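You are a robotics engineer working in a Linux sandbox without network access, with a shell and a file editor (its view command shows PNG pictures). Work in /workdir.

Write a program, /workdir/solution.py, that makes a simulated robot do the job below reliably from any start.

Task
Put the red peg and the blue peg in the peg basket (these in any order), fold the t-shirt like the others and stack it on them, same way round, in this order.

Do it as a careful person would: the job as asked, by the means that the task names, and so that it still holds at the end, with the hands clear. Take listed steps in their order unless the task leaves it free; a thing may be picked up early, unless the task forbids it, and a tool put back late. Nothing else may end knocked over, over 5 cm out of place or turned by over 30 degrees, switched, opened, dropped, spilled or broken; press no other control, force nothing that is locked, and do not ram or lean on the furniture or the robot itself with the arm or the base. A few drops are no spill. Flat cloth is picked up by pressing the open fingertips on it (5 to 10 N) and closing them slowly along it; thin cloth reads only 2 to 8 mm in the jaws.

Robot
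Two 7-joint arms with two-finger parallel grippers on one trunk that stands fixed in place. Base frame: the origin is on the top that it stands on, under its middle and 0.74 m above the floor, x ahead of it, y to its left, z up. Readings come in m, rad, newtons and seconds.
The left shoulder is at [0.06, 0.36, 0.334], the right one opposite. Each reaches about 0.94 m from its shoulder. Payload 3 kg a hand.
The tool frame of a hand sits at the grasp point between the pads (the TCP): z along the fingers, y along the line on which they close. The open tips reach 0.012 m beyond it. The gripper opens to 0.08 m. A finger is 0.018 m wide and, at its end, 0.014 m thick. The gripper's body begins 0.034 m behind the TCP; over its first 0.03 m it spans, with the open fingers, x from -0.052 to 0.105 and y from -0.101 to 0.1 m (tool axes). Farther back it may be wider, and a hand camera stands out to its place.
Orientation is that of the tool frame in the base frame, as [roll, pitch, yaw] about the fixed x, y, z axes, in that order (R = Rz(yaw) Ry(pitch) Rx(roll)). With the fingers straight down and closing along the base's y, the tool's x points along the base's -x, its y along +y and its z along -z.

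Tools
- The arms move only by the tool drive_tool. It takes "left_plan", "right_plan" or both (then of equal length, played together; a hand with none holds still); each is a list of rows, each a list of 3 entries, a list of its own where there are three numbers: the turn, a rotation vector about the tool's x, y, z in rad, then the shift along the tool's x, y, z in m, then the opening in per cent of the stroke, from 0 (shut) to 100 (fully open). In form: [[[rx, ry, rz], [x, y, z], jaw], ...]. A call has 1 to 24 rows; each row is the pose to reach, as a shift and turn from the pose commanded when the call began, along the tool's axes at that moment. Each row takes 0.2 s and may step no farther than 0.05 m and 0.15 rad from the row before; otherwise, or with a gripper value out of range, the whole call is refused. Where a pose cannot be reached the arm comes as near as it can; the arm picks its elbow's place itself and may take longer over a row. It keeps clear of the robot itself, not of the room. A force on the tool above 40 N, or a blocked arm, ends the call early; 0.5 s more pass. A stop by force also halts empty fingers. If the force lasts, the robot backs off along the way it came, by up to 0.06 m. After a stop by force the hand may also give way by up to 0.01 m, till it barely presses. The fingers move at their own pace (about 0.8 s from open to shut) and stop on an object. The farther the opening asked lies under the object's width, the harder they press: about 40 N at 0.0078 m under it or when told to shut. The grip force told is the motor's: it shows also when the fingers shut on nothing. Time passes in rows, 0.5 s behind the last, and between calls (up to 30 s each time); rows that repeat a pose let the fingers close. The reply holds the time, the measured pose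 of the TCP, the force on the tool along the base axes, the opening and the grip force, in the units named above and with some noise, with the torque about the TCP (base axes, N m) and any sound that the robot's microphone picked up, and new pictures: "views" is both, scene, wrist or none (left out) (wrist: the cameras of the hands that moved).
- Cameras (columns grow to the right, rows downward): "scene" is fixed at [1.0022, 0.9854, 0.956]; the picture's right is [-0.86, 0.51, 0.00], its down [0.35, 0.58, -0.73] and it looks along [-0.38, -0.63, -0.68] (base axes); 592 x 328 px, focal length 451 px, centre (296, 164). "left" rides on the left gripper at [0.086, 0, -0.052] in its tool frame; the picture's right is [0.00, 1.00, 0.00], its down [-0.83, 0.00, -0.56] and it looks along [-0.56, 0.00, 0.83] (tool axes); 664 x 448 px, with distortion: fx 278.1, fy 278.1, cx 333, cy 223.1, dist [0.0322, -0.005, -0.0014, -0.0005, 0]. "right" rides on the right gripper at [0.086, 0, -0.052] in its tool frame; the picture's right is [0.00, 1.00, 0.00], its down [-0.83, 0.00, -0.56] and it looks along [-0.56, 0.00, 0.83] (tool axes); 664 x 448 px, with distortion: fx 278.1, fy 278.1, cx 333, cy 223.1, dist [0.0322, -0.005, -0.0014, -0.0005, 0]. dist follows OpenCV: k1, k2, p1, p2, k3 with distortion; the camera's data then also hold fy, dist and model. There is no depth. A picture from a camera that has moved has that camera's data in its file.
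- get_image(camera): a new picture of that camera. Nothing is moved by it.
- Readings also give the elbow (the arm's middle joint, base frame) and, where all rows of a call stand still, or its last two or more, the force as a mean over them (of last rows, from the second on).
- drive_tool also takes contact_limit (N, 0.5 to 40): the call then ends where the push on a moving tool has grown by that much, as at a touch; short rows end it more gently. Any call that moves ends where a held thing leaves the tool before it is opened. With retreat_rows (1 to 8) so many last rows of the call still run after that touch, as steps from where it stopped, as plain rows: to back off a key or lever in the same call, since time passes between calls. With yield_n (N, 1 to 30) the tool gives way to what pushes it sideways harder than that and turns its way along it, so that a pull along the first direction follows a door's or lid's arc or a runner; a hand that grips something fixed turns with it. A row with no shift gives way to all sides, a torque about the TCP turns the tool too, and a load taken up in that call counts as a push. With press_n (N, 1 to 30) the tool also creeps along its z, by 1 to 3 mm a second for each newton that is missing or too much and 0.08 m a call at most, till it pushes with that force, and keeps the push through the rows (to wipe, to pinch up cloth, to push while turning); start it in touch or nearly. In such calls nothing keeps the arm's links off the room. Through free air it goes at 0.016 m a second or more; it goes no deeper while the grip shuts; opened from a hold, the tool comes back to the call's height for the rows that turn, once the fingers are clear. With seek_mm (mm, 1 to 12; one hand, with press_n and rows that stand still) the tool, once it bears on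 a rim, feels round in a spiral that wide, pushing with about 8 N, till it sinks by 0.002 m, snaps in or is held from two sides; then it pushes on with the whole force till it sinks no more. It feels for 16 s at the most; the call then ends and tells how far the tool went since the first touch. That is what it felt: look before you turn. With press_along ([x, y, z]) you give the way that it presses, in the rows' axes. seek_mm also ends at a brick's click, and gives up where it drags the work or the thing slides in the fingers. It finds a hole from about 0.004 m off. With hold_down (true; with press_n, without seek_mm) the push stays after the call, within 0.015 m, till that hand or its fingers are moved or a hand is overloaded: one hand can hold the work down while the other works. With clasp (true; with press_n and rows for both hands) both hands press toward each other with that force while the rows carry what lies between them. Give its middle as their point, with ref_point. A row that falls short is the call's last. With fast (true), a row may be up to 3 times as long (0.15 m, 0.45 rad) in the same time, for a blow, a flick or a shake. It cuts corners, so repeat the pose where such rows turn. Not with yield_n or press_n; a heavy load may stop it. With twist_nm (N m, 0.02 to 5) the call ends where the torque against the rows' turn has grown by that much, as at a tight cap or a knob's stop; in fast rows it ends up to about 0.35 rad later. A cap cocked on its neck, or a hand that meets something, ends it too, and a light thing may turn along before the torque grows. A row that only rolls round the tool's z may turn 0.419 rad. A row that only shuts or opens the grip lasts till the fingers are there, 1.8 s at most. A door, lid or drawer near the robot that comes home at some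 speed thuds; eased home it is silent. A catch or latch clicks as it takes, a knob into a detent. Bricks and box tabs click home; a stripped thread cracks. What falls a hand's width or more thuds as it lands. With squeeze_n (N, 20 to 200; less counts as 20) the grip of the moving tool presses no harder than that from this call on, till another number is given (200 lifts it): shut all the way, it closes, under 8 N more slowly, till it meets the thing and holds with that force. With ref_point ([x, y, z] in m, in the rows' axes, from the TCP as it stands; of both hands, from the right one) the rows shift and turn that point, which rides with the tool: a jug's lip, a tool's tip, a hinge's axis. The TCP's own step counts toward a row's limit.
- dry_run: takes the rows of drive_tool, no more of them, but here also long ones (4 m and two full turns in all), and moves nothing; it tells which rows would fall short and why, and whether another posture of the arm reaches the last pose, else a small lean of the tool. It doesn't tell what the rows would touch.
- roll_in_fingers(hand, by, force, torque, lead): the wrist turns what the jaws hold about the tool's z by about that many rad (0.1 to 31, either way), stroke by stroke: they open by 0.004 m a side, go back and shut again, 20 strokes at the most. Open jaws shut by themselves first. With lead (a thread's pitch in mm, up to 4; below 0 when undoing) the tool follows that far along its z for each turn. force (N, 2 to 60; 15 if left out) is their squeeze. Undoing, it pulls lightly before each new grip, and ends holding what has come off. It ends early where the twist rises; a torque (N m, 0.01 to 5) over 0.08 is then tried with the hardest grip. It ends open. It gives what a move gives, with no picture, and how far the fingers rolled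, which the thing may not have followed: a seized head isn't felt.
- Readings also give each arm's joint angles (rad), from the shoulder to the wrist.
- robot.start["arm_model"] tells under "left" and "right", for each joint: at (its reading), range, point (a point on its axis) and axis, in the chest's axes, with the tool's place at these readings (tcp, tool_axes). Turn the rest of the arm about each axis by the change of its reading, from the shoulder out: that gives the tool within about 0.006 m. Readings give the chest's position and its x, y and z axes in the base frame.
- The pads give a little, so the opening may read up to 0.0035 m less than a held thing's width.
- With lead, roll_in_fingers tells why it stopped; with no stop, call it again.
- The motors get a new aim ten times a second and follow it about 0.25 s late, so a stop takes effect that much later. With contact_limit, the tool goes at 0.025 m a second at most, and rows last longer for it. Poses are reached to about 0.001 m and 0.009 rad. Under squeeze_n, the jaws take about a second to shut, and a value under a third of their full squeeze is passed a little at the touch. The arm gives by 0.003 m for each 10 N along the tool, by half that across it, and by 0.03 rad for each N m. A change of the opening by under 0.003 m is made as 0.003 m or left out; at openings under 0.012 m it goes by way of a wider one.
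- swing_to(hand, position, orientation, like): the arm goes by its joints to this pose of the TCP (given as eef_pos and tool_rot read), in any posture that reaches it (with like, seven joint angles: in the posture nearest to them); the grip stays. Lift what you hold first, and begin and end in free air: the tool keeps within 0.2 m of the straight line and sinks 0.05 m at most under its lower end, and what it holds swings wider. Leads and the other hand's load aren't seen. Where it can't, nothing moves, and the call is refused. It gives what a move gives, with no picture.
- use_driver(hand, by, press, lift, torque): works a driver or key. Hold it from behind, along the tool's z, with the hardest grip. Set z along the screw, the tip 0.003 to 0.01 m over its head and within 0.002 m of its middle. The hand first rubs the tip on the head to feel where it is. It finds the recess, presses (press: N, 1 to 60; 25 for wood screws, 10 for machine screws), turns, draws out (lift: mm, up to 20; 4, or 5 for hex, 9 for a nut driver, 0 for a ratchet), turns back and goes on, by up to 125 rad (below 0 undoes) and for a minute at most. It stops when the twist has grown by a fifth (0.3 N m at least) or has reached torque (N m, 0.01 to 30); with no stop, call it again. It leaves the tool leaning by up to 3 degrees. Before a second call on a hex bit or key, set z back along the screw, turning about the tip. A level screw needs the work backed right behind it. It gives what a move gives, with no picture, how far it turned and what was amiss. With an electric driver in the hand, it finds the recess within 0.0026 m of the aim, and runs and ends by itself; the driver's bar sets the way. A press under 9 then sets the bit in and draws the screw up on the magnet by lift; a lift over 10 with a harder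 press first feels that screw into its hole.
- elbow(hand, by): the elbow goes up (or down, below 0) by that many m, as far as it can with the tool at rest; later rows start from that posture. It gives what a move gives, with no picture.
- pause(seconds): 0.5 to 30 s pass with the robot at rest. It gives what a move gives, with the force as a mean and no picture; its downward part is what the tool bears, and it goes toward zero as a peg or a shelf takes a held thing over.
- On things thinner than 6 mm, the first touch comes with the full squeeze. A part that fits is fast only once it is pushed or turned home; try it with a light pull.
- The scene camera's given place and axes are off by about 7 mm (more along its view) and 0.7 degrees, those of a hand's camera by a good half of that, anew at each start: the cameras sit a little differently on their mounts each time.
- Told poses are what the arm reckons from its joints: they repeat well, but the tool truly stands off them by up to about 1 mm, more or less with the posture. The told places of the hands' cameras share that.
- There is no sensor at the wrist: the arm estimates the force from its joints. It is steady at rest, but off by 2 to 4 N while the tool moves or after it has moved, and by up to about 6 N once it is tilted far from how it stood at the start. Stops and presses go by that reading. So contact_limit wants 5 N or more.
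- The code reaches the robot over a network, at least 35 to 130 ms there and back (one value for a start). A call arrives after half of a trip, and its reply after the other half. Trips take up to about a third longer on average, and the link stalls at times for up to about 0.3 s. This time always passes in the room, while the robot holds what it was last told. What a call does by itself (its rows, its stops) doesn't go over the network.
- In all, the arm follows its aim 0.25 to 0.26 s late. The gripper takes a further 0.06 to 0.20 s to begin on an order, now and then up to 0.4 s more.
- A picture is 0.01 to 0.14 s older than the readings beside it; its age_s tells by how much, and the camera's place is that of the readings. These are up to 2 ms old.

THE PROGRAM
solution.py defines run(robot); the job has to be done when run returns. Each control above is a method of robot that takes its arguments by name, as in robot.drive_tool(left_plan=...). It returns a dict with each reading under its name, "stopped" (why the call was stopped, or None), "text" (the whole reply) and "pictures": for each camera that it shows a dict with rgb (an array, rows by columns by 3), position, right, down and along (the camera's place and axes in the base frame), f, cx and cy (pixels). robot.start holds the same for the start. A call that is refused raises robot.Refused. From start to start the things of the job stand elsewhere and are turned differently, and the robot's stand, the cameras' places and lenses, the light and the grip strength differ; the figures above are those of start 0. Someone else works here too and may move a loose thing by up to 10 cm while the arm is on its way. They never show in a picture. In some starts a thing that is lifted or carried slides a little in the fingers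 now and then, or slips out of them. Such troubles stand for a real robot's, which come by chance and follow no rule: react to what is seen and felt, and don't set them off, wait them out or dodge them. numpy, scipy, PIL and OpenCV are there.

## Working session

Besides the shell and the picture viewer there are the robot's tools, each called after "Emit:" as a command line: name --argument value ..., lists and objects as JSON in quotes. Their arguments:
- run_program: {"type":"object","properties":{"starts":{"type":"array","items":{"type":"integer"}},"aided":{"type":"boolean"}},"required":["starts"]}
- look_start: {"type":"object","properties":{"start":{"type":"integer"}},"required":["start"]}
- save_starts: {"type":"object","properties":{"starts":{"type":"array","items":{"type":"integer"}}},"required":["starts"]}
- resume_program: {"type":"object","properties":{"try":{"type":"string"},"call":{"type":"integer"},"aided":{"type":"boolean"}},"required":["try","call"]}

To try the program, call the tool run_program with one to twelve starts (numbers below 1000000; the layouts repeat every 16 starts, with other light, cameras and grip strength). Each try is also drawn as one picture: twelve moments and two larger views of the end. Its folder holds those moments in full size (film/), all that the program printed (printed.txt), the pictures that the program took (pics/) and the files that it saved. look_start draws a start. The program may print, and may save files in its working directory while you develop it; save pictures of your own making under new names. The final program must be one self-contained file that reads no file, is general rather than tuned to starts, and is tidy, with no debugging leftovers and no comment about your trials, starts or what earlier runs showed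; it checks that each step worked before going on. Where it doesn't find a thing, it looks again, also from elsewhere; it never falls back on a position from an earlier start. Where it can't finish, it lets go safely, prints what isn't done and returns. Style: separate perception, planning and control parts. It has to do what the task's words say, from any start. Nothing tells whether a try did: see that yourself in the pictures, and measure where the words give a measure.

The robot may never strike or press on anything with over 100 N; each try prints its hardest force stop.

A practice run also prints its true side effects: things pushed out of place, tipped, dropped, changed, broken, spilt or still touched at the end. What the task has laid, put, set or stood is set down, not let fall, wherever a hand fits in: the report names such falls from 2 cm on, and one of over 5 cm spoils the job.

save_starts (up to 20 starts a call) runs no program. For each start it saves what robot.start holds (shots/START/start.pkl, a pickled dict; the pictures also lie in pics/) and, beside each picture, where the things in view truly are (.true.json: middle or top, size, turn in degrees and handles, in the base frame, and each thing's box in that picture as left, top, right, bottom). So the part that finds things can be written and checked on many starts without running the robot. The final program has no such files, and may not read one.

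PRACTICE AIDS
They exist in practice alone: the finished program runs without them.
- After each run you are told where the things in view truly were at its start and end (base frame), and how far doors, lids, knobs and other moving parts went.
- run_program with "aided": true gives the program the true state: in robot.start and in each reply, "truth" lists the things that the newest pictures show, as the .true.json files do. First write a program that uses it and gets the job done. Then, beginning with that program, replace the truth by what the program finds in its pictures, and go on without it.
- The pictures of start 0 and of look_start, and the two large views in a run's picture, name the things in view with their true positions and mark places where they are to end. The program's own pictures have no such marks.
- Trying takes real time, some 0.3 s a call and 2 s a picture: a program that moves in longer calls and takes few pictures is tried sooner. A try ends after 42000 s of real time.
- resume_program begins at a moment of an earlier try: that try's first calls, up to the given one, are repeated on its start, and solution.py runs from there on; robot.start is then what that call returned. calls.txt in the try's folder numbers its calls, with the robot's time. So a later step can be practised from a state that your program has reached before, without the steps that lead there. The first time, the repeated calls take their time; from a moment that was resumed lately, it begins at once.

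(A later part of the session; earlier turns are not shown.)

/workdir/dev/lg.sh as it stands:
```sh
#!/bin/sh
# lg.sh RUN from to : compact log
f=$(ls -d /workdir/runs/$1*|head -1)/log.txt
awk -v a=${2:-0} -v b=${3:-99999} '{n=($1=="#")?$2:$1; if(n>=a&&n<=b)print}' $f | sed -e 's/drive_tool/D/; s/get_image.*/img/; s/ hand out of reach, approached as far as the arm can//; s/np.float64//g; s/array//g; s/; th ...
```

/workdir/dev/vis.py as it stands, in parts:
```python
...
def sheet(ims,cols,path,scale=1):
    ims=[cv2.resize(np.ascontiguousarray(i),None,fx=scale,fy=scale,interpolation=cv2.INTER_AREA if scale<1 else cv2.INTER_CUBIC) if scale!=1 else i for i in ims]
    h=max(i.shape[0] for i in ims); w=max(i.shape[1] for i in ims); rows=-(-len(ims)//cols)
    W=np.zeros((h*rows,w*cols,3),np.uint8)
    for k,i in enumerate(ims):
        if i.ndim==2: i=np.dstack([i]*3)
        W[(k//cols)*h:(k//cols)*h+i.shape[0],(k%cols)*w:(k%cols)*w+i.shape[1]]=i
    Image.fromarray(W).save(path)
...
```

View /workdir/view/a.png

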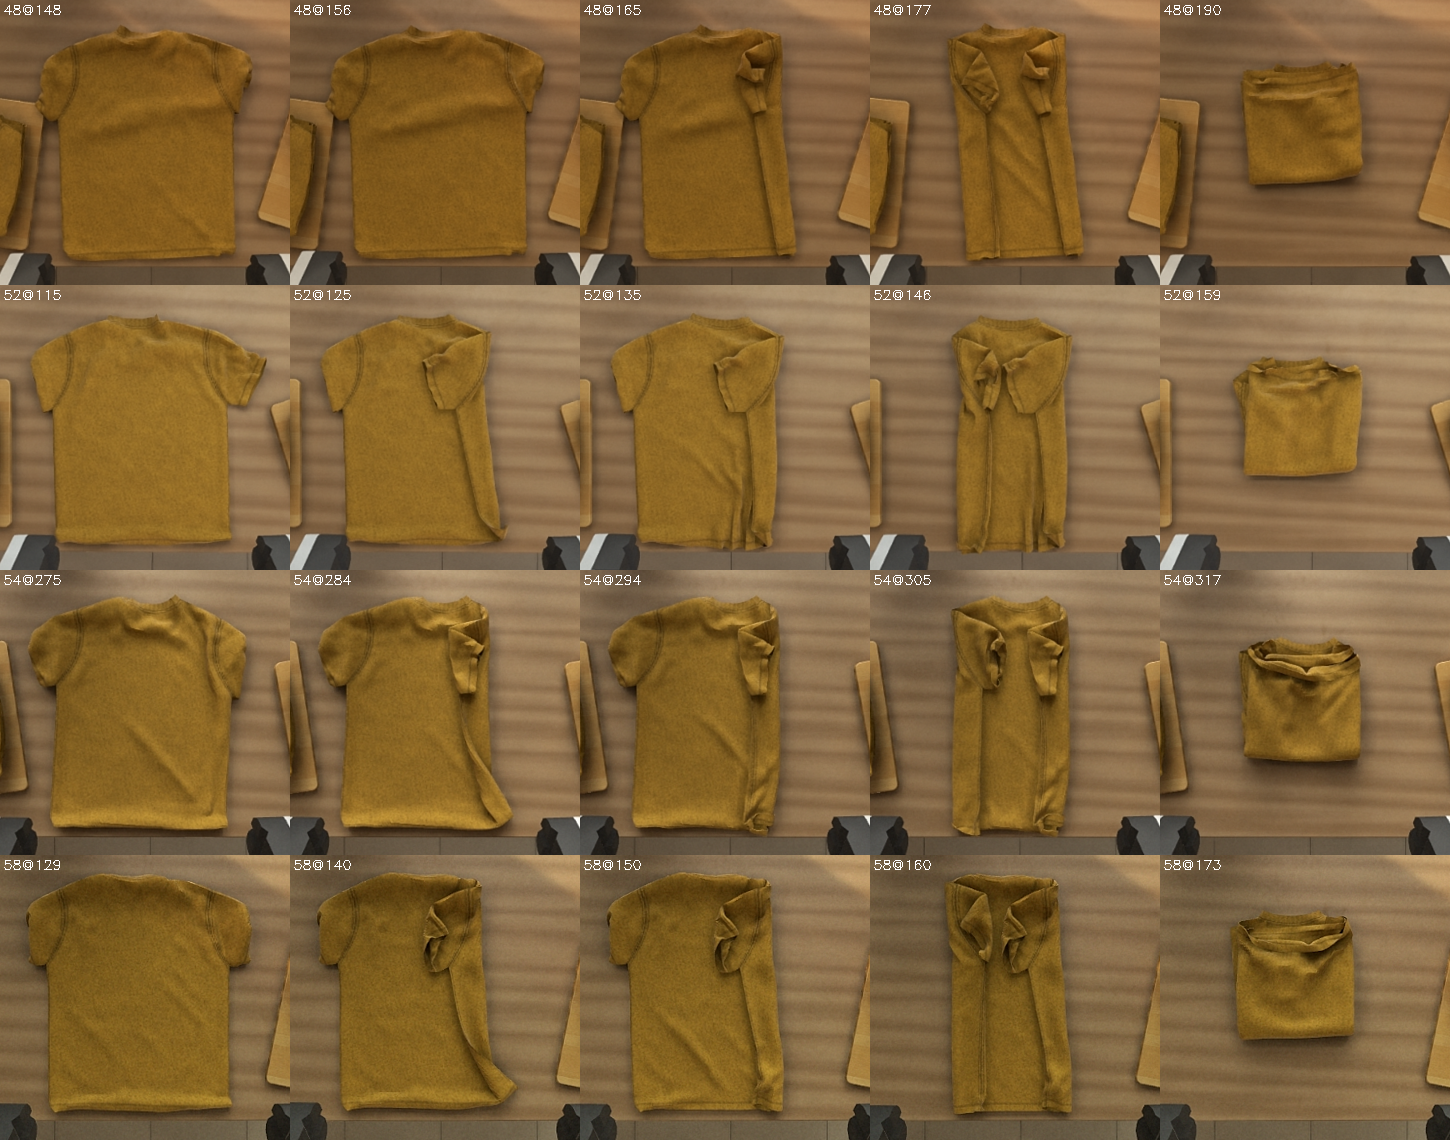

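View /workdir/view/b.png

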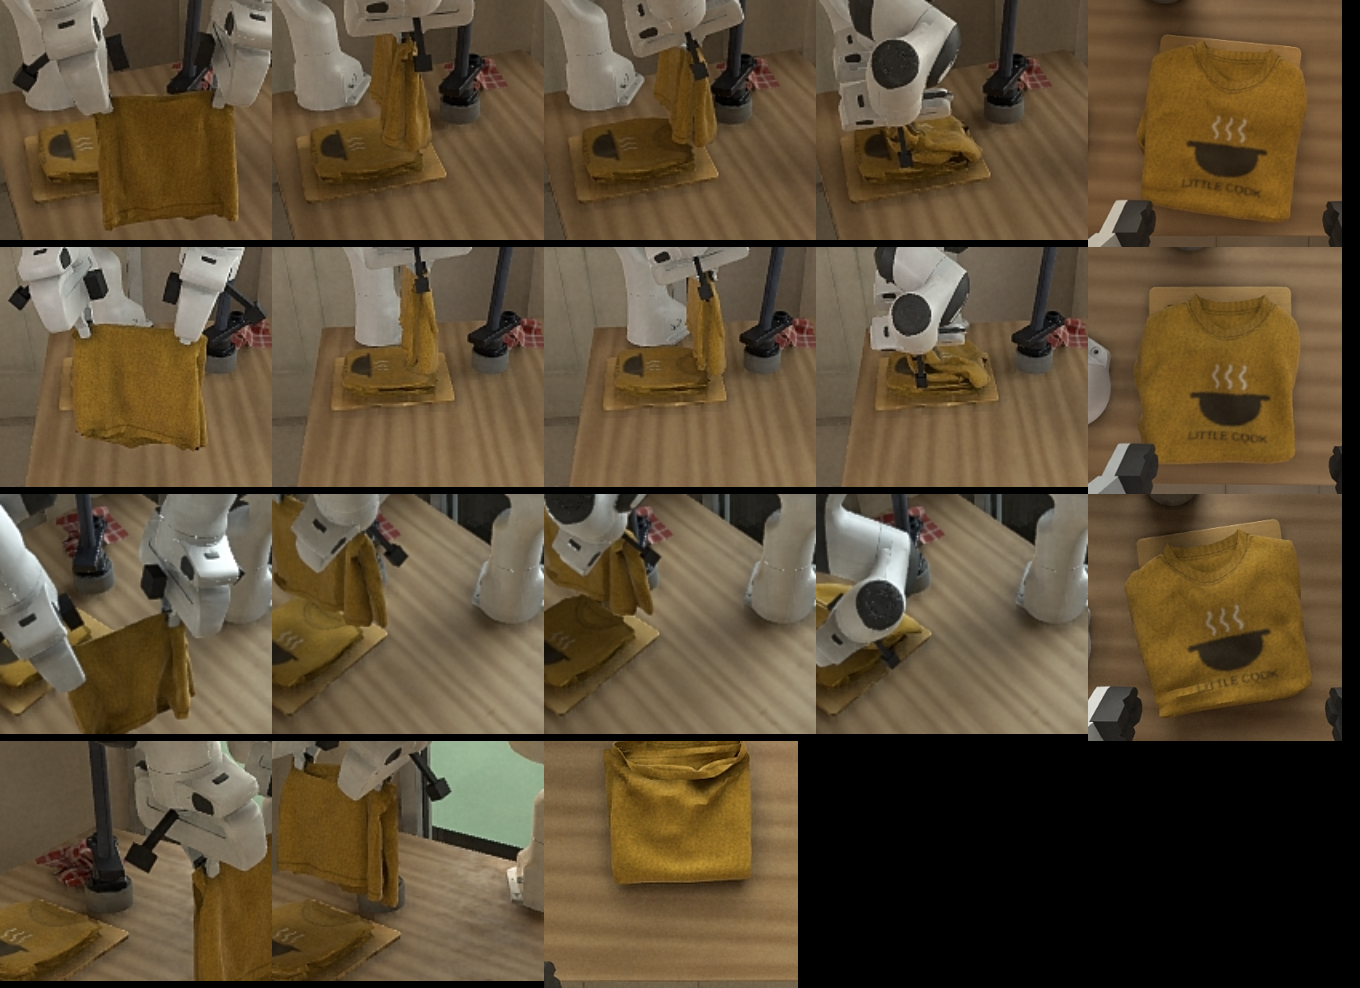

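```bash
cd /workdir && ls runs/029_start52/film; python - <<'E'
import sys,os; sys.argv=['x']
exec(open('/workdir/dev/lib.py').read())
out=[]
for s,box in ((48,(10,170,190,350)),(52,(10,170,190,350)),(54,(10,170,130,290))):
    fs=sorted(glob.glob(f'/workdir/runs/029_start{s}/pics/*.png')); sc=[f for f in fs if 'scene' in f and '000_' not in f]
    for f in sc[-4:]: out.append(cv2.resize(np.array(Image.open(f).convert('RGB'))[box[0]:box[1],box[2]:box[3]],None,fx=2.4,fy=2.4,interpolation=cv2.INTER_CUBIC))
sheet(out,4,'/workdir/view/b.png')
E
sh dev/lg.sh 029_start58 190 206 400 | sed -e 's/ F\[[^]]*\]//g' | tail -12;  sh dev/lg.sh 029_start48 165 173 420; grep STOP runs/029_start58/log.txt | cut -c1-500
```

```text
00_0s.png
01_25s.png
02_47s.png
03_77s.png
04_103s.png
05_134s.png
06_161s.png
07_202s.png
08_253s.png
09_316s.png
10_366s.png
11_391s.png
196 D t=382.9 l:[0.341,-0.226,0.021] y-0.82 o39.8 q[0.5,0.4,0.1,2.5,-1.3,0.3,1.8] r:[0.454,-0.348,0.02] y2.32 o39.6 q[0.4,0.9,0.3,1.6,0.0,0.8,-2.5]
197 D t=383.7 l:[0.341,-0.226,0.019] y-0.82 o39.8 q[0.5,0.4,0.1,2.5,-1.2,0.3,1.8] r:[0.454,-0.348,0.019] y2.32 o39.6 q[0.4,0.9,0.3,1.6,0.0,0.8,-2.5]
198 D t=384.8 l:[0.34,-0.226,0.02] y-0.82 o5.7 q[0.5,0.4,0.1,2.5,-1.2,0.3,1.8] r:[0.455,-0.347,0.02] y2.31 o6.0 q[0.4,0.9,0.3,1.6,0.0,0.8,-2.5]
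199 D t=388.2 l:[0.464,-0.149,0.315] y-1.85 o5.3 q[0.4,-0.5,-0.1,2.7,0.2,0.8,-0.9] r:[0.418,-0.31,0.316] y1.31 o5.3 q[0.5,0.2,0.2,1.8,0.2,1.1,-1.5]
200 D t=392.7 l:[0.153,-0.165,0.339] y-3.14 o5.3 q[1.0,-0.3,-0.1,2.4,0.6,1.3,-1.7] r:[-0.013,-0.162,0.342] y-0.00 o5.1 q[0.7,-1.0,0.5,2.7,0.4,1.7,0.1]
201 D t=394.5 l:[0.082,-0.128,0.295] y-3.14 o5.1 q[1.1,-0.2,0.0,2.5,0.6,1.3,-1.6] r:[-0.084,-0.129,0.295] y0.00 o5.1 q[0.8,-1.2,0.6,2.9,0.6,1.7,0.2]
202 D t=398.4 l:[0.081,-0.267,0.154] y-3.14 o5.1 q[1.0,0.3,-0.0,2.3,1.4,1.0,-2.5] r:[-0.085,-0.246,0.177] y-0.00 o5.1 q[1.9,-1.2,-1.2,3.0,-0.7,1.6,0.9] | right: row 9 (row 9: the arm would meet the robot's body; short by 0.032 m and 0.0 rad)
# 202 setback a hand fell short of its goal
203 D t=399.6 l:[0.083,-0.268,0.155] y-3.15 o5.1 q[1.0,0.3,-0.0,2.3,1.4,1.0,-2.5] r:[-0.085,-0.246,0.177] y-0.00 o40.0 q[1.9,-1.2,-1.2,3.0,-0.7,1.6,0.9]
204 D t=400.3 l:[0.083,-0.268,0.155] y-3.15 o5.1 q[1.0,0.3,-0.0,2.3,1.4,1.0,-2.5] r:[-0.085,-0.246,0.177] y-0.00 o40.0 q[1.9,-1.2,-1.2,3.0,-0.7,1.6,0.9] | right: row 1 (row 1: the arm would meet the robot's body; short by 0.023 m and 0.0 rad)
205 D t=404.7 l:[0.408,-0.267,0.09] y-2.13 o5.1 q[1.0,0.3,-0.4,2.4,0.3,0.4,-1.0] r:[-0.085,-0.246,0.177] y-0.00 o40.0 q[1.9,-1.2,-1.2,3.0,-0.7,1.6,0.9]
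206 D t=408.1 l:[0.41,-0.27,0.032] y-2.13 o5.1 q[0.9,0.5,-0.3,2.4,0.4,0.3,-1.1] r:[-0.085,-0.246,0.177] y-0.00 o40.0 q[1.9,-1.2,-1.2,3.0,-0.7,1.6,0.9] STOP stopped in row 7 (left hand): the force on the tool changed by as much as was asked
165 img
# 165 edges [[-0.169, 0.13], [-0.169, 0.118], [-0.203, 0.115]]
# 165 edges [[-0.169, 0.13], [-0.169, 0.118], [-0.203, 0.115]]
# 165 side -1 left cuff [ 0.32  -0.215] ((-2.03), ([-0.07, -0.13]))
# 165 side -1 right corner [ 0.038 -0.168] ((1.61), ([-0.06, -0.  ]))
166 D t=337.9 l:[0.245,-0.136,0.043] y-2.03 o28.2 F[1,0,1] q[0.6,0.3,0.5,2.8,0.9,-0.1,-1.0] r:[0.303,-0.416,0.044] y1.61 o27.8 F[-1,0,-2] q[0.7,0.5,-0.1,2.2,0.1,0.5,-1.9]
167 D t=339.3 l:[0.245,-0.135,0.026] y-2.03 o28.2 F[0,0,2] q[0.5,0.4,0.6,2.8,0.8,-0.2,-1.1] r:[0.303,-0.417,0.025] y1.61 o27.8 F[-1,0,-1] q[0.7,0.5,-0.1,2.2,0.1,0.4,-1.9]
168 D t=340.0 l:[0.246,-0.136,0.022] y-2.03 o28.6 F[2,1,4] q[0.5,0.4,0.5,2.8,0.8,-0.2,-1.1] r:[0.302,-0.417,0.02] y1.60 o27.8 F[0,-1,-1] q[0.7,0.6,-0.1,2.2,0.1,0.4,-1.9]
169 D t=340.8 l:[0.246,-0.136,0.022] y-2.03 o28.6 F[2,7,25] q[0.5,0.4,0.6,2.8,0.8,-0.2,-1.1] r:[0.302,-0.417,0.017] y1.61 o27.8 F[0,0,0] q[0.7,0.6,-0.1,2.2,0.1,0.4,-1.9]
170 D t=341.5 l:[0.246,-0.136,0.022] y-2.03 o28.6 F[2,7,25] q[0.5,0.4,0.6,2.8,0.8,-0.2,-1.1] r:[0.303,-0.417,0.016] y1.60 o27.3 F[-3,0,7] q[0.7,0.6,-0.1,2.2,0.1,0.4,-1.9]
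171 D t=342.7 l:[0.246,-0.136,0.023] y-2.03 o2.7 F[0,6,27] q[0.5,0.4,0.6,2.8,0.8,-0.2,-1.0] r:[0.303,-0.417,0.015] y1.60 o2.5 F[0,-1,5] q[0.7,0.6,-0.1,2.2,0.1,0.4,-1.9]
172 D t=345.1 l:[0.425,-0.13,0.019] y-2.04 o2.5 F[0,0,7] q[0.1,0.4,0.4,2.8,0.8,-0.1,-1.6] r:[0.408,-0.426,0.021] y1.61 o2.5 F[-1,0,0] q[0.7,0.8,-0.1,1.8,0.1,0.7,-1.9] STOP stopped in row 8 (left hand): the force on the tool passed its limit at 57 N (the readings are from after the stop)
# 172 setback stopped in row 8 (left hand): the force on the tool passed its limit at 57 N (the readings are from after the stop)
173 D t=346.3 l:[0.424,-0.129,0.018] y-2.04 o2.5 F[0,0,9] q[0.1,0.4,0.4,2.8,0.8,-0.1,-1.6] r:[0.408,-0.426,0.021] y1.61 o39.4 F[0,1,-1] q[0.7,0.8,-0.1,1.8,0.1,0.7,-1.9]
18 drive_tool t=27.2 l:[0.745,-0.337,0.024] y-1.85 o40.0 F[0,0,0] q[0.0,1.0,0.1,1.4,-0.3,0.8,-0.8] r:[0.03,-0.66,0.3] y-0.79 o80.0 F[2,3,1] q[-0.1,-0.3,-0.1,2.5,-0.0,1.0,-0.2] STOP stopped in row 4 (left hand): the force on the tool changed by as much as was asked; the commanded pose now lies on the row's line, as far along as the tool got
31 drive_tool t=44.6 l:[0.804,-0.35,0.024] y-1.68 o40.0 F[0,0,-1] q[-0.0,1.2,0.1,1.0,-0.2,1.0,-0.7] r:[0.03,-0.659,0.3] y-0.79 o80.0 F[2,3,-1] q[-0.1,-0.3,-0.1,2.5,-0.0,1.0,-0.2] STOP stopped in row 4 (left hand): the force on the tool changed by as much as was asked; the commanded pose now lies on the row's line, as far along as the tool got
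77 drive_tool t=133.8 l:[0.46,-0.201,0.015] y-1.95 o4.4 F[-2,-1,7] q[0.3,0.4,0.1,2.5,-0.2,0.2,-0.6] r:[0.029,-0.66,0.3] y-0.79 o80.0 F[3,2,-1] q[-0.1,-0.3,-0.1,2.5,-0.0,1.0,-0.2] STOP stopped in row 1 (left hand): the force on the tool passed its limit at 48 N (the readings are from after the stop); the commanded pose is now the measured one
206 drive_tool t=408.1 l:[0.41,-0.27,0.032] y-2.13 o5.1 F[0,-1,6] q[0.9,0.5,-0.3,2.4,0.4,0.3,-1.1] r:[-0.085,-0.246,0.177] y-0.00 o40.0 F[3,2,0] q[1.9,-1.2,-1.2,3.0,-0.7,1.6,0.9] STOP stopped in row 7 (left hand): the force on the tool changed by as much as was asked; the commanded pose now lies on the row's line, as far along as the tool got
```

View /workdir/view/b.png

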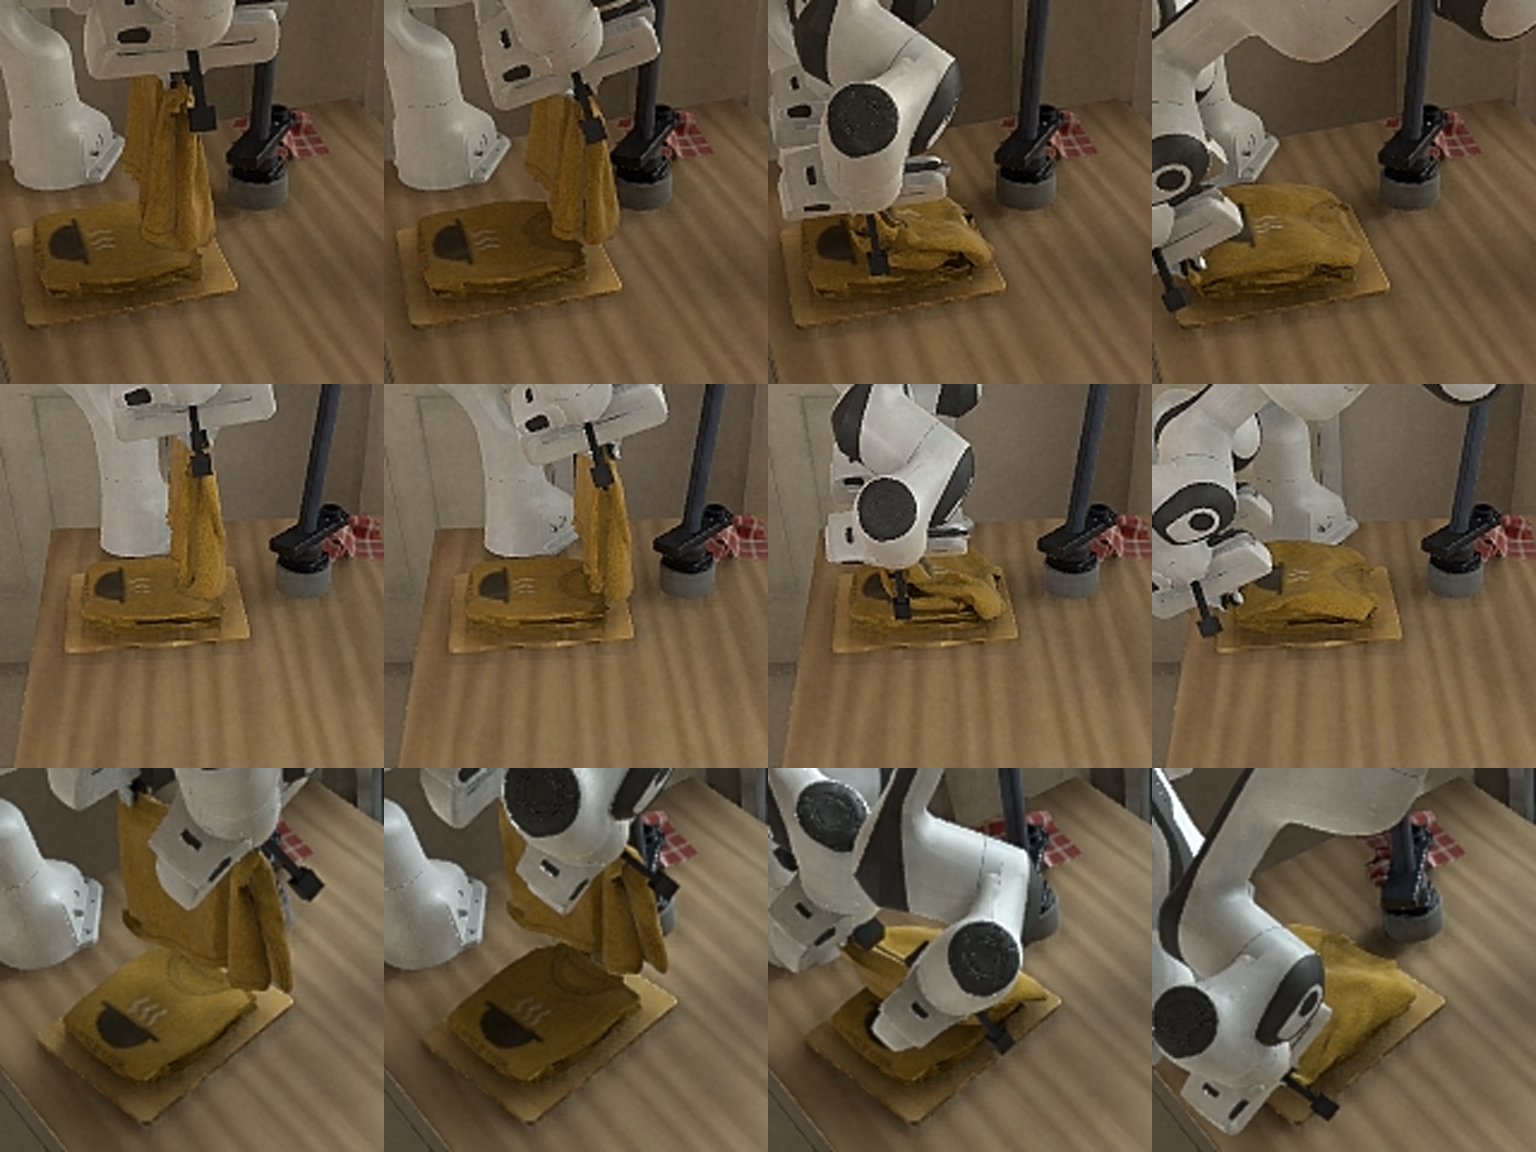

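```bash
cd /workdir && wc -l src/*.py dev/*.py && cat src/a_geometry.py
```

```text
    93 src/a_geometry.py
   314 src/b_perception.py
   354 src/c_planning.py
   163 src/d_control.py
   408 src/e_job.py
   125 dev/base.py
   113 dev/ctl.py
    18 dev/e1.py
    14 dev/e2.py
     9 dev/e3.py
    17 dev/e4.py
    29 dev/e5.py
     9 dev/e6.py
    85 dev/e7.py
    30 dev/e8.py
    16 dev/ends.py
    46 dev/kin.py
    26 dev/km.py
    12 dev/last.py
    19 dev/lib.py
    16 dev/log.py
    51 dev/mock.py
    12 dev/pics.py
    12 dev/pinches.py
    43 dev/r1.py
    21 dev/r2.py
    14 dev/r3.py
    25 dev/r4.py
    18 dev/reach.py
    14 dev/seq.py
    15 dev/stk.py
    12 dev/strip.py
    14 dev/tops.py
     7 dev/var.py
    47 dev/vis.py
  2221 total
"""Put two pegs in their basket, fold a t-shirt and stack it on the folded ones.

Everything is reckoned in the table frame: u runs along the table's front edge from the pile to
the peg tray, v from that edge toward the robot, z up from the table top.
"""
import contextlib
import itertools
from dataclasses import dataclass, field, replace

import cv2
import numpy as np
from scipy import ndimage, optimize, signal
from scipy.spatial.transform import Rotation

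# ======================================================================================
# Geometry and sizes (m, rad)
# ======================================================================================

BASE_TO_TABLE = Rotation.from_euler("z", -np.pi / 4).as_matrix()
HANDS = ("left", "right")
SHOULDER = {"left": BASE_TO_TABLE @ [0.06, 0.36, 0.334], "right": BASE_TO_TABLE @ [0.06, -0.36, 0.334]}
FRONT_EDGE = -0.46
OPEN = 0.08

HEM_WIDTH, SHIRT_LENGTH = 0.345, 0.465
FOLDED_WIDTH, FOLDED_LENGTH = 0.215, 0.244
PILE_TOP = 0.051
BOARD_WIDTH, BOARD_LENGTH = 0.25, 0.3
PRINT_FROM_COLLAR = 0.188
BASKET_RADIUS, BASKET_RIM, BASKET_FLOOR = 0.057, 0.056, 0.015
PEG_MIDDLE = 0.019


def vec(*values):
    return np.array(values, float)


def at(place, z):
    return vec(place[0], place[1], z)


def norm(vector):
    return float(np.linalg.norm(vector))


def unit(vector):
    return np.asarray(vector, float) / (norm(vector) + 1e-12)


def heading(vector):
    return float(np.arctan2(vector[1], vector[0]))


def direction(angle):
    return vec(np.cos(angle), np.sin(angle))


def perp(vector):
    return vec(-vector[1], vector[0])


def wrap(angle):
    return (angle + np.pi) % (2 * np.pi) - np.pi


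@dataclass
class Frame:
    """Level axes of a garment: a runs toward the collar, b to the right of that."""
    origin: np.ndarray
    angle: float

    @property
    def along(self):
        return direction(self.angle)

    @property
    def across(self):
        return -perp(self.along)

    def place(self, a, b):
        return self.origin + np.multiply.outer(a, self.along) + np.multiply.outer(b, self.across)

    def local(self, places):
        return (places - self.origin) @ self.along, (places - self.origin) @ self.across

    def encloses(self, places, length, width):
        a, b = self.local(places)
        return (np.abs(a) < length / 2) & (np.abs(b) < width / 2)

    def corners(self, length, width):
        return self.place(vec(-1, -1, 1, 1) * length / 2, vec(-1, 1, 1, -1) * width / 2)
```

```bash
cd /workdir && cat src/c_planning.py
```

```text
# ======================================================================================
# Planning
# ======================================================================================

TWIST_MIDDLE = {"left": -np.pi / 4, "right": np.pi / 4}
TWIST_RANGE = 2.6
HAND_BODY = np.array([(x, y, -0.036) for x in (-0.035, 0.0, 0.035) for y in np.linspace(-0.101, 0.101, 9)]
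                     + [(x, y, -0.034) for x in (-0.052, 0.07, 0.105) for y in (-0.03, 0.03)])
FINGER_BACK = np.array([(x, y, z) for x in (-0.01, 0.01) for y, z in ((0.014, 0.012), (0.03, -0.008), (0.048, -0.024))])


@dataclass
class Pose:
    """A hand: its TCP, the way its camera looks (yaw), the way its fingers lean, and its opening."""
    point: np.ndarray
    yaw: float
    lean: np.ndarray = field(default_factory=lambda: np.zeros(2))
    jaw: float = OPEN

    @property
    def place(self):
        return self.point[:2]

    @property
    def wrist(self):
        return self.point - 0.21 * self.axes()[:, 2]

    def axes(self):
        c, s = direction(self.yaw)
        tilt = Rotation.from_rotvec([self.lean[1], -self.lean[0], 0]).as_matrix()
        return tilt @ np.array([[-c, -s, 0], [-s, c, 0], [0, 0, -1.0]])

    def toward(self, goal, part):
        return Pose(self.point + (goal.point - self.point) * part, self.yaw + (goal.yaw - self.yaw) * part,
                    self.lean + (goal.lean - self.lean) * part, goal.jaw)

    def gap_to(self, other):
        return norm(other.point - self.point) + 0.1 * abs(other.yaw - self.yaw)

    def but(self, **changes):
        return replace(self, **changes)

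    def at_height(self, z):
        return self.but(point=at(self.point, z))

    def drawn_back(self, length):
        return self.but(point=self.point - length * self.axes()[:, 2])

    def above(self, z):
        return self.at_height(max(z, self.point[2]))

    def shifted(self, way, dz=0.0):
        return self.but(point=self.point + at(way, dz))


def hand_underside(jaw):
    """Points of the hand that may meet something first, in the tool's axes."""
    finger = FINGER_BACK + [0, jaw / 2, 0]
    return np.vstack([HAND_BODY, finger, finger * [1, -1, 1]])


def within_workspace(hand, place):
    """Whether the arm works at this place with its elbow up and clear of the mast at the origin."""
    shoulder = SHOULDER[hand][:2]
    way, radius = unit(place - shoulder), norm(place - shoulder)
    nearest = shoulder + np.clip(-shoulder @ way, 0, radius) * way
    return radius > 0.31 and norm(nearest) > 0.125


def azimuth(hand, place):
    return heading(place[:2] - SHOULDER[hand][:2])


def easy_yaw(hand, place):
    """The yaw that puts the wrist's last joint in the middle of its range."""
    return azimuth(hand, place) + TWIST_MIDDLE[hand]


def unwrapped(hand, place, yaw):
    return easy_yaw(hand, place) + wrap(yaw - easy_yaw(hand, place))


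def stretch(hand, pose):
    """The distance from shoulder to wrist that a pose asks for."""
    fingers = pose.axes()[:, 2]
    offset = pose.wrist - SHOULDER[hand]
    depth = offset @ fingers
    return float(np.hypot(norm(offset - depth * fingers) - 0.088, depth))


def leaned(pose, way, leans, suits):
    """The pose with the first of these further leans that suits, or else with the last."""
    poses = [pose.but(lean=pose.lean + lean * way) for lean in leans]
    return next(filter(suits, poses), poses[-1])


def reaching(hand, point, yaw, jaw=0.0):
    """A pose in the air that leans outward no more than the arm's length asks."""
    middle = easy_yaw(hand, point)
    upright = Pose(point, float(np.clip(yaw, middle - TWIST_RANGE, middle + TWIST_RANGE)), jaw=jaw)
    return leaned(upright, direction(azimuth(hand, point)), np.arange(0, 1.3, 0.02), lambda pose: stretch(hand, pose) <= 0.68)


def mast_gap(pose):
    return np.linalg.norm((pose.point + HAND_BODY @ pose.axes().T)[:, :2], axis=1).min()


def viewpoint(place, height, yaw=-np.pi / 2):
    """The pose in which the hand's camera looks straight down on a place."""
    pose = Pose(np.zeros(3), yaw, -0.597 * direction(yaw))
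    return pose.but(point=at(place, height) - pose.axes() @ [0.086, 0, -0.052])


SURVEY = viewpoint(vec(0.46, -0.27), 0.55)
RIGHT_REST = Pose(vec(0.03, -0.66, 0.3), -np.pi / 4)
HOMES = {"left": (SURVEY, [0.5, 0.4, 0.0, 1.1, 0.0, 2.2, 0.0]),
         "right": (RIGHT_REST, [0.0, -0.3, 0.0, 2.5, 0.0, 1.0, 0.0])}
PILE_VIEWS = [viewpoint(vec(0.14, -0.25), 0.45), viewpoint(vec(0.2, -0.3), 0.55), viewpoint(vec(0.08, -0.3), 0.4)]
TRAY_VIEWS = [viewpoint(vec(0.76, -0.26), 0.33), viewpoint(vec(0.7, -0.3), 0.48), viewpoint(vec(0.7, -0.05), 0.45)]
TURNED_VIEWS = [viewpoint(vec(0.66, -0.2), 0.52, 0.6), viewpoint(vec(0.76, -0.22), 0.26, 0.7)]
SHIRT_VIEWS = [viewpoint(vec(0.5, -0.12), 0.6), viewpoint(vec(0.3, -0.3), 0.58)]
LONG_LAY = [vec(0.38, -0.34, 0.58), vec(0.7, 0.035, 0.06), vec(0.73, 0.07, 0.035)]
SHORT_LAY = [vec(0.4, -0.31, 0.46), vec(0.6, -0.085, 0.07), vec(0.63, -0.05, 0.035)]
HEM_LINE = -0.445
NEAR_SIDE = {"left": "cuff", "right": "corner"}
ASKEW, SPLAY = -0.95, 0.25
FOLD_END = -0.114
LEANS = np.arange(0, 0.66, 0.05)


@dataclass
class Room:
    """What stands on the table and is to be kept clear of."""
    pile: Frame
    basket: np.ndarray

    @property
    def middle(self):
        """The u at which the shirt is spread, between the pile and the basket."""
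        pile_end = self.pile.corners(FOLDED_LENGTH, FOLDED_WIDTH)[:, 0].max()
        return float(np.clip(pile_end + 0.23, 0.45, 0.47))

    def clearance(self, pose):
        """How far the hand stays above the pile, the basket and the robot's own feet."""
        points = pose.point + hand_underside(pose.jaw) @ pose.axes().T
        places = points[:, :2]
        tops = np.where(self.pile.encloses(places, FOLDED_LENGTH + 0.024, FOLDED_WIDTH + 0.024), PILE_TOP, -1.0)
        tops[np.linalg.norm(places - self.basket, axis=1) < BASKET_RADIUS + 0.012] = BASKET_RIM
        tops[np.linalg.norm(places, axis=1) < 0.075] = 1.0
        tops[np.linalg.norm(places - SHOULDER["left"][:2], axis=1) < 0.13] = 1.0
        return float((points[:, 2] - tops).min())

    def on_board(self, pose):
        tips = pose.place + np.outer([-1, 1], perp(direction(pose.yaw))) * (pose.jaw / 2 + 0.014)
        return self.pile.encloses(tips, BOARD_LENGTH + 0.02, BOARD_WIDTH + 0.02).any()

    def pinch_pose(self, hand, place, closing, jaw, yaw_near=None, freedom=np.pi / 2):
        """A pose with both fingertips on the table, closing as nearly along `closing` as reach and room allow."""
        if not within_workspace(hand, place):
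            return None
        easy = easy_yaw(hand, place)
        yaw_near = easy if yaw_near is None else yaw_near
        twist_range = TWIST_RANGE if norm(place - SHOULDER[hand][:2]) > 0.4 else 1.7
        options = []
        for turn, side in itertools.product(np.linspace(-freedom, freedom, 9), (-np.pi / 2, np.pi / 2)):
            yaw = unwrapped(hand, place, heading(closing) + side + turn)
            if abs(yaw - easy) < twist_range:
                cost = 2 * abs(turn) + 0.3 * abs(yaw - yaw_near) + 1.5 * self.on_board(Pose(at(place, 0), yaw, jaw=jaw))
                options += [(cost + 2 * abs(tilt) + 4 * abs(roll), yaw, tilt, roll)
                            for tilt in np.linspace(-0.6, 0.6, 25) for roll in (0.0, -0.06, 0.06, -0.12, 0.12)]
        for _, yaw, tilt, roll in sorted(options):
            pose = Pose(at(place, 0.0125 * np.cos(tilt) + 0.007 * abs(np.sin(tilt)) + 0.01 * abs(roll)), yaw,
                        tilt * direction(yaw) + roll * perp(direction(yaw)), jaw)
            if stretch(hand, pose) < 0.705 and self.clearance(pose) > 0.003:
                return pose
        return None

    def peg_grip(self, peg):
        """The left hand across a peg, leaning outward only as far as its reach asks."""
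        def option(turn):
            yaw = unwrapped("left", peg.place, peg.axis + turn)
            return leaned(Pose(at(peg.place, 0.025), yaw, -0.1 * direction(yaw), 0.04), direction(azimuth("left", peg.place)),
                          np.arange(0, 0.5, 0.02), lambda pose: stretch("left", pose) < 0.695)

        def cost(pose):
            twist = abs(pose.yaw - easy_yaw("left", peg.place))
            camera_low = max(pose.lean @ direction(pose.yaw), 0)
            return twist + 20 * (twist > TWIST_RANGE) + 10 * camera_low + 5 * (self.clearance(pose) < 0)

        return min(map(option, (0, np.pi)), key=cost)

    def tip_grip(self, hand, shirt, tip, bite, turn=0.0):
        """A pinch at a corner of the outline, for a hand that is to turn by `turn` afterwards."""
        inward = shirt.inward(tip)
        place = np.maximum(tip + bite * inward, vec(-1, FRONT_EDGE + 0.012))
        return self.pinch_pose(hand, place, perp(inward), 0.055, easy_yaw(hand, place) - turn / 2)

    def tip_grips(self, shirt, tips, bite):
        return share_out(tips, lambda hand, tip, turn: self.tip_grip(hand, shirt, tip, bite, turn))

    def corner_grip(self, hand, place, closing, turn):
        return self.pinch_pose(hand, place, closing, 0.045, azimuth(hand, place) + 0.3 - turn / 2, 0.8)

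    def hem_grips(self, shirt, hem):
        sides = shirt.sides(hem, 0.015, 0.04) + vec(0.014, -0.014)
        corners = [hem.place(shirt.extent(hem, b - 0.008, b + 0.008)[0] + 0.008, b) for b in sides]
        return share_out(corners, lambda hand, place, turn: self.corner_grip(hand, place, hem.along, turn))


def share_out(places, grip_at):
    """Grips of the two hands at two places, shared so that the arms get there; None if they cannot."""
    for left, right in sorted(itertools.permutations(places), key=lambda pair: (pair[1] - pair[0]) @ vec(1, 0.6)):
        angle = heading(left - right)
        if -1.05 < angle < 2.0:
            grips = {"left": grip_at("left", left, -angle), "right": grip_at("right", right, -angle)}
            if all(grips.values()):
                return grips
    return None


def line_of(grips):
    """Middle, heading (from the right hand to the left) and length of the line between two grips."""
    across = grips["left"].place - grips["right"].place
    return grips["right"].place + across / 2, heading(across), norm(across)


def carry_line(grips, stations):
    """Paths on which two hands keep their distance through stations of (u, v, z, heading)."""
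    middle, start, span = line_of(grips)
    stations = np.array([(*middle, 0.06, start), *stations], float)
    steps = [stations[0]]
    for here, there in zip(stations, stations[1:]):
        count = int(abs(there[3] - here[3]) / 0.4) + 1
        steps += [here + (there - here) * (k + 1) / count for k in range(count)]
    return {hand: [reaching(hand, at(step[:2] + sign * span / 2 * direction(step[3]), step[2]),
                            grips[hand].yaw + step[3] - start) for step in steps]
            for hand, sign in zip(HANDS, (1, -1))}


def side_grip(room, shirt, hem, side, hand, part):
    """A pinch across the shirt's side edge, at its cuff or at the hem's corner."""
    out, edge = side * hem.across, side_point(shirt, hem, side, part)
    grip = room.pinch_pose(hand, edge - 0.004 * out, out, 0.028, freedom=0.5)
    if grip is None or norm(grip.lean) > 0.3:
        grip = room.pinch_pose(hand, edge - 0.01 * out, hem.along, 0.03, freedom=0.8)
    log('side', side, hand, part, np.round(hem.local(edge), 3), grip and (round(grip.yaw, 2), grip.lean.round(2)))  #DEV
    return grip


def side_travel(grip, hem, side, part):
    """How far a pinched side edge is laid over, so that the fold comes to lie at the pile's width."""
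    out = side * hem.across
    a, b = hem.local(grip.place)
    bite = grip.jaw / 2 * abs(perp(direction(grip.yaw)) @ out) + 0.009 * abs(direction(grip.yaw) @ out)
    if part == "cuff":
        return hem.place(a, side * (2 * 0.105 + bite + 0.015) - b) - grip.place
    return hem.place(0.024, side * (2 * 0.099 + bite + 0.015 - (HEM_WIDTH / 2 - 0.004))) - grip.place


def half_fold(strip, hem):
    """Grips at both corners of the strip's hem, and how far they are laid over to end under the collar."""
    right, left = edge_ends(strip, hem)
    grips = pinch_pair(right, left, hem.along, 0.0, 0.08)
    sideways = strip.sides(hem, 0.33, 0.41).mean() - hem.local((left + right) / 2)[1]
    goal = strip.extent(hem, -0.07, 0.07)[1] - 0.042
    return grips, {hand: (goal - hem.local(grip.place)[0]) * hem.along + sideways * hem.across for hand, grip in grips.items()}


def seam_grips(room, shirt, hem):
    """Grips on the near side seam, at the hem's corner and under the arm."""
    armpit = hem.place(0.245, shirt.sides(hem, 0.2, 0.23)[0] + 0.008)
    return {"left": room.pinch_pose("left", armpit, hem.along, 0.04, -np.pi, 0.3),
            "right": side_grip(room, shirt, hem, -1, "right", "corner")}


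def page_turn(room, grips):
    """Paths on which the near side seam is lifted and laid down on the far side, like a book's page."""
    (_, v), angle, _ = line_of(grips)
    return carry_line(grips, [(room.middle + du, v + dv, z, angle) for du, dv, z in (
        (-0.09, 0, 0.16), (-0.03, -0.02, 0.46), (-0.15, 0, 0.46), (-0.16, 0, 0.36), (0.11, 0, 0.08), (0.15, 0, 0.035))])


def fold_arc(grip, travel, rise, end_height, count):
    """The path on which a pinched edge is laid over by `travel`."""
    angles = np.linspace(0, np.pi, count + 1)[1:]
    heights = grip.point[2] + (end_height - grip.point[2]) * angles / np.pi + rise * norm(travel) / 2 * np.sin(angles)
    return [grip.but(point=at(grip.place + travel * (1 - np.cos(angle)) / 2, z), jaw=0.0)
            for angle, z in zip(angles, heights)]


def pair_at(middle, angle, span, z, splay=0.0, lean=(0.0, 0.0), jaw=0.0):
    """Both hands, their cameras outward, at the ends of a line that heads from the right one to the left."""
    way = direction(angle)
    return {"left": Pose(at(middle + span / 2 * way, z), angle - np.pi, vec(*lean) - splay * way, jaw),
            "right": Pose(at(middle - span / 2 * way, z), angle, vec(*lean) + splay * way, jaw)}


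def paths_through(pairs):
    return {hand: [pair[hand] for pair in pairs] for hand in HANDS}


def edge_ends(cloth, frame, shift=0.0):
    """The places to pinch at both ends of the edge that lies farthest from the collar, by rising b."""
    edge = cloth.extent(frame, -0.05, 0.05)[0]
    sides = cloth.sides(frame, edge + 0.02, edge + 0.06)
    reach = max(np.ptp(sides) / 2 - 0.025 - abs(shift) / 4, 0.078)
    return [frame.place(cloth.extent(frame, b - 0.008, b + 0.008)[0] + 0.005, b)
            for b in (sides.mean() + shift - reach, sides.mean() + shift + reach)]


def pinch_pair(right, left, along, splay, roll):
    """Grips at the edge of a thick layer, rolled so that the outer fingers reach the table."""
    height = 0.0115 + 0.027 * roll + 0.006 * splay
    return pair_at((left + right) / 2, heading(left - right), norm(left - right), height, splay, roll * along, 0.04)


def over_pile(pile, a, b, z, span, trail=0.0):
    """Both hands abreast over the pile, leaning alike and so that the right one clears mast and shoulder."""
    def pair(lean):
        return pair_at(pile.place(a, b), pile.angle - np.pi / 2, span, z, lean=lean)

    def cost(lean):
        right = pair(lean)["right"]
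        cramped = 4 * max(0.055 - mast_gap(right), 0) + max(0.25 - stretch("right", right), 0)
        return norm(lean - trail * pile.along + 0.3 * pile.across) + 20 * cramped

    return pair(min((back * pile.along - aside * pile.across for back in LEANS[LEANS < 0.7 - 0.6 * trail] for aside in LEANS), key=cost))


def wrists_apart(pile, pair):
    """The left hand leans away from its shoulder and from the right hand, lest its elbow swing round."""
    left, right = pair["left"], pair["right"]
    left = left.but(lean=left.lean @ pile.across * pile.across)
    left = leaned(left, pile.along, LEANS, lambda pose: stretch("left", pose) > 0.4)
    return dict(pair, left=leaned(left, -pile.across, LEANS, lambda pose: norm(pose.wrist - right.wrist) > 0.22))


def grip_shift(pile):
    """How far the hands hold the bundle off its middle, where the pile is very near the right shoulder."""
    return float(np.clip(0.225 - stretch("right", over_pile(pile, FOLD_END, 0, 0.073, 0.16, 0.4)["right"]), 0, 0.02))


def way_to_pile(pile, grips, along):
    """The way on which two hands lift the bundle by its fold, turn it, and lay it on the pile collar first."""
    middle, angle, span = line_of(grips)
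    b = grip_shift(pile)
    lift = [pair_at(middle + 0.02 * along, angle - 0.1, span, 0.08, SPLAY), pair_at(middle + 0.06 * along, 1.7, span, 0.2, SPLAY),
            pair_at(vec(0.44, -0.23), 1.3, span, 0.32, SPLAY), pair_at(vec(0.33, -0.21), 0.7, span, 0.34, SPLAY)]
    high = [wrists_apart(pile, over_pile(pile, a, b + aside, z, span)) for a, aside, z in (
        (0.08, 0.07, 0.34), (0.115, 0, 0.33), (0.115, 0, 0.295), (0.07, 0, 0.25), (0.02, 0, 0.2), (-0.025, 0, 0.155))]
    low = [over_pile(pile, -0.07, b, 0.11, span, 0.3), over_pile(pile, FOLD_END, b, 0.073, span, 0.4)]
    return [lift[:3], lift[3:] + high[:1], high[1:3], high[3:], low]
```

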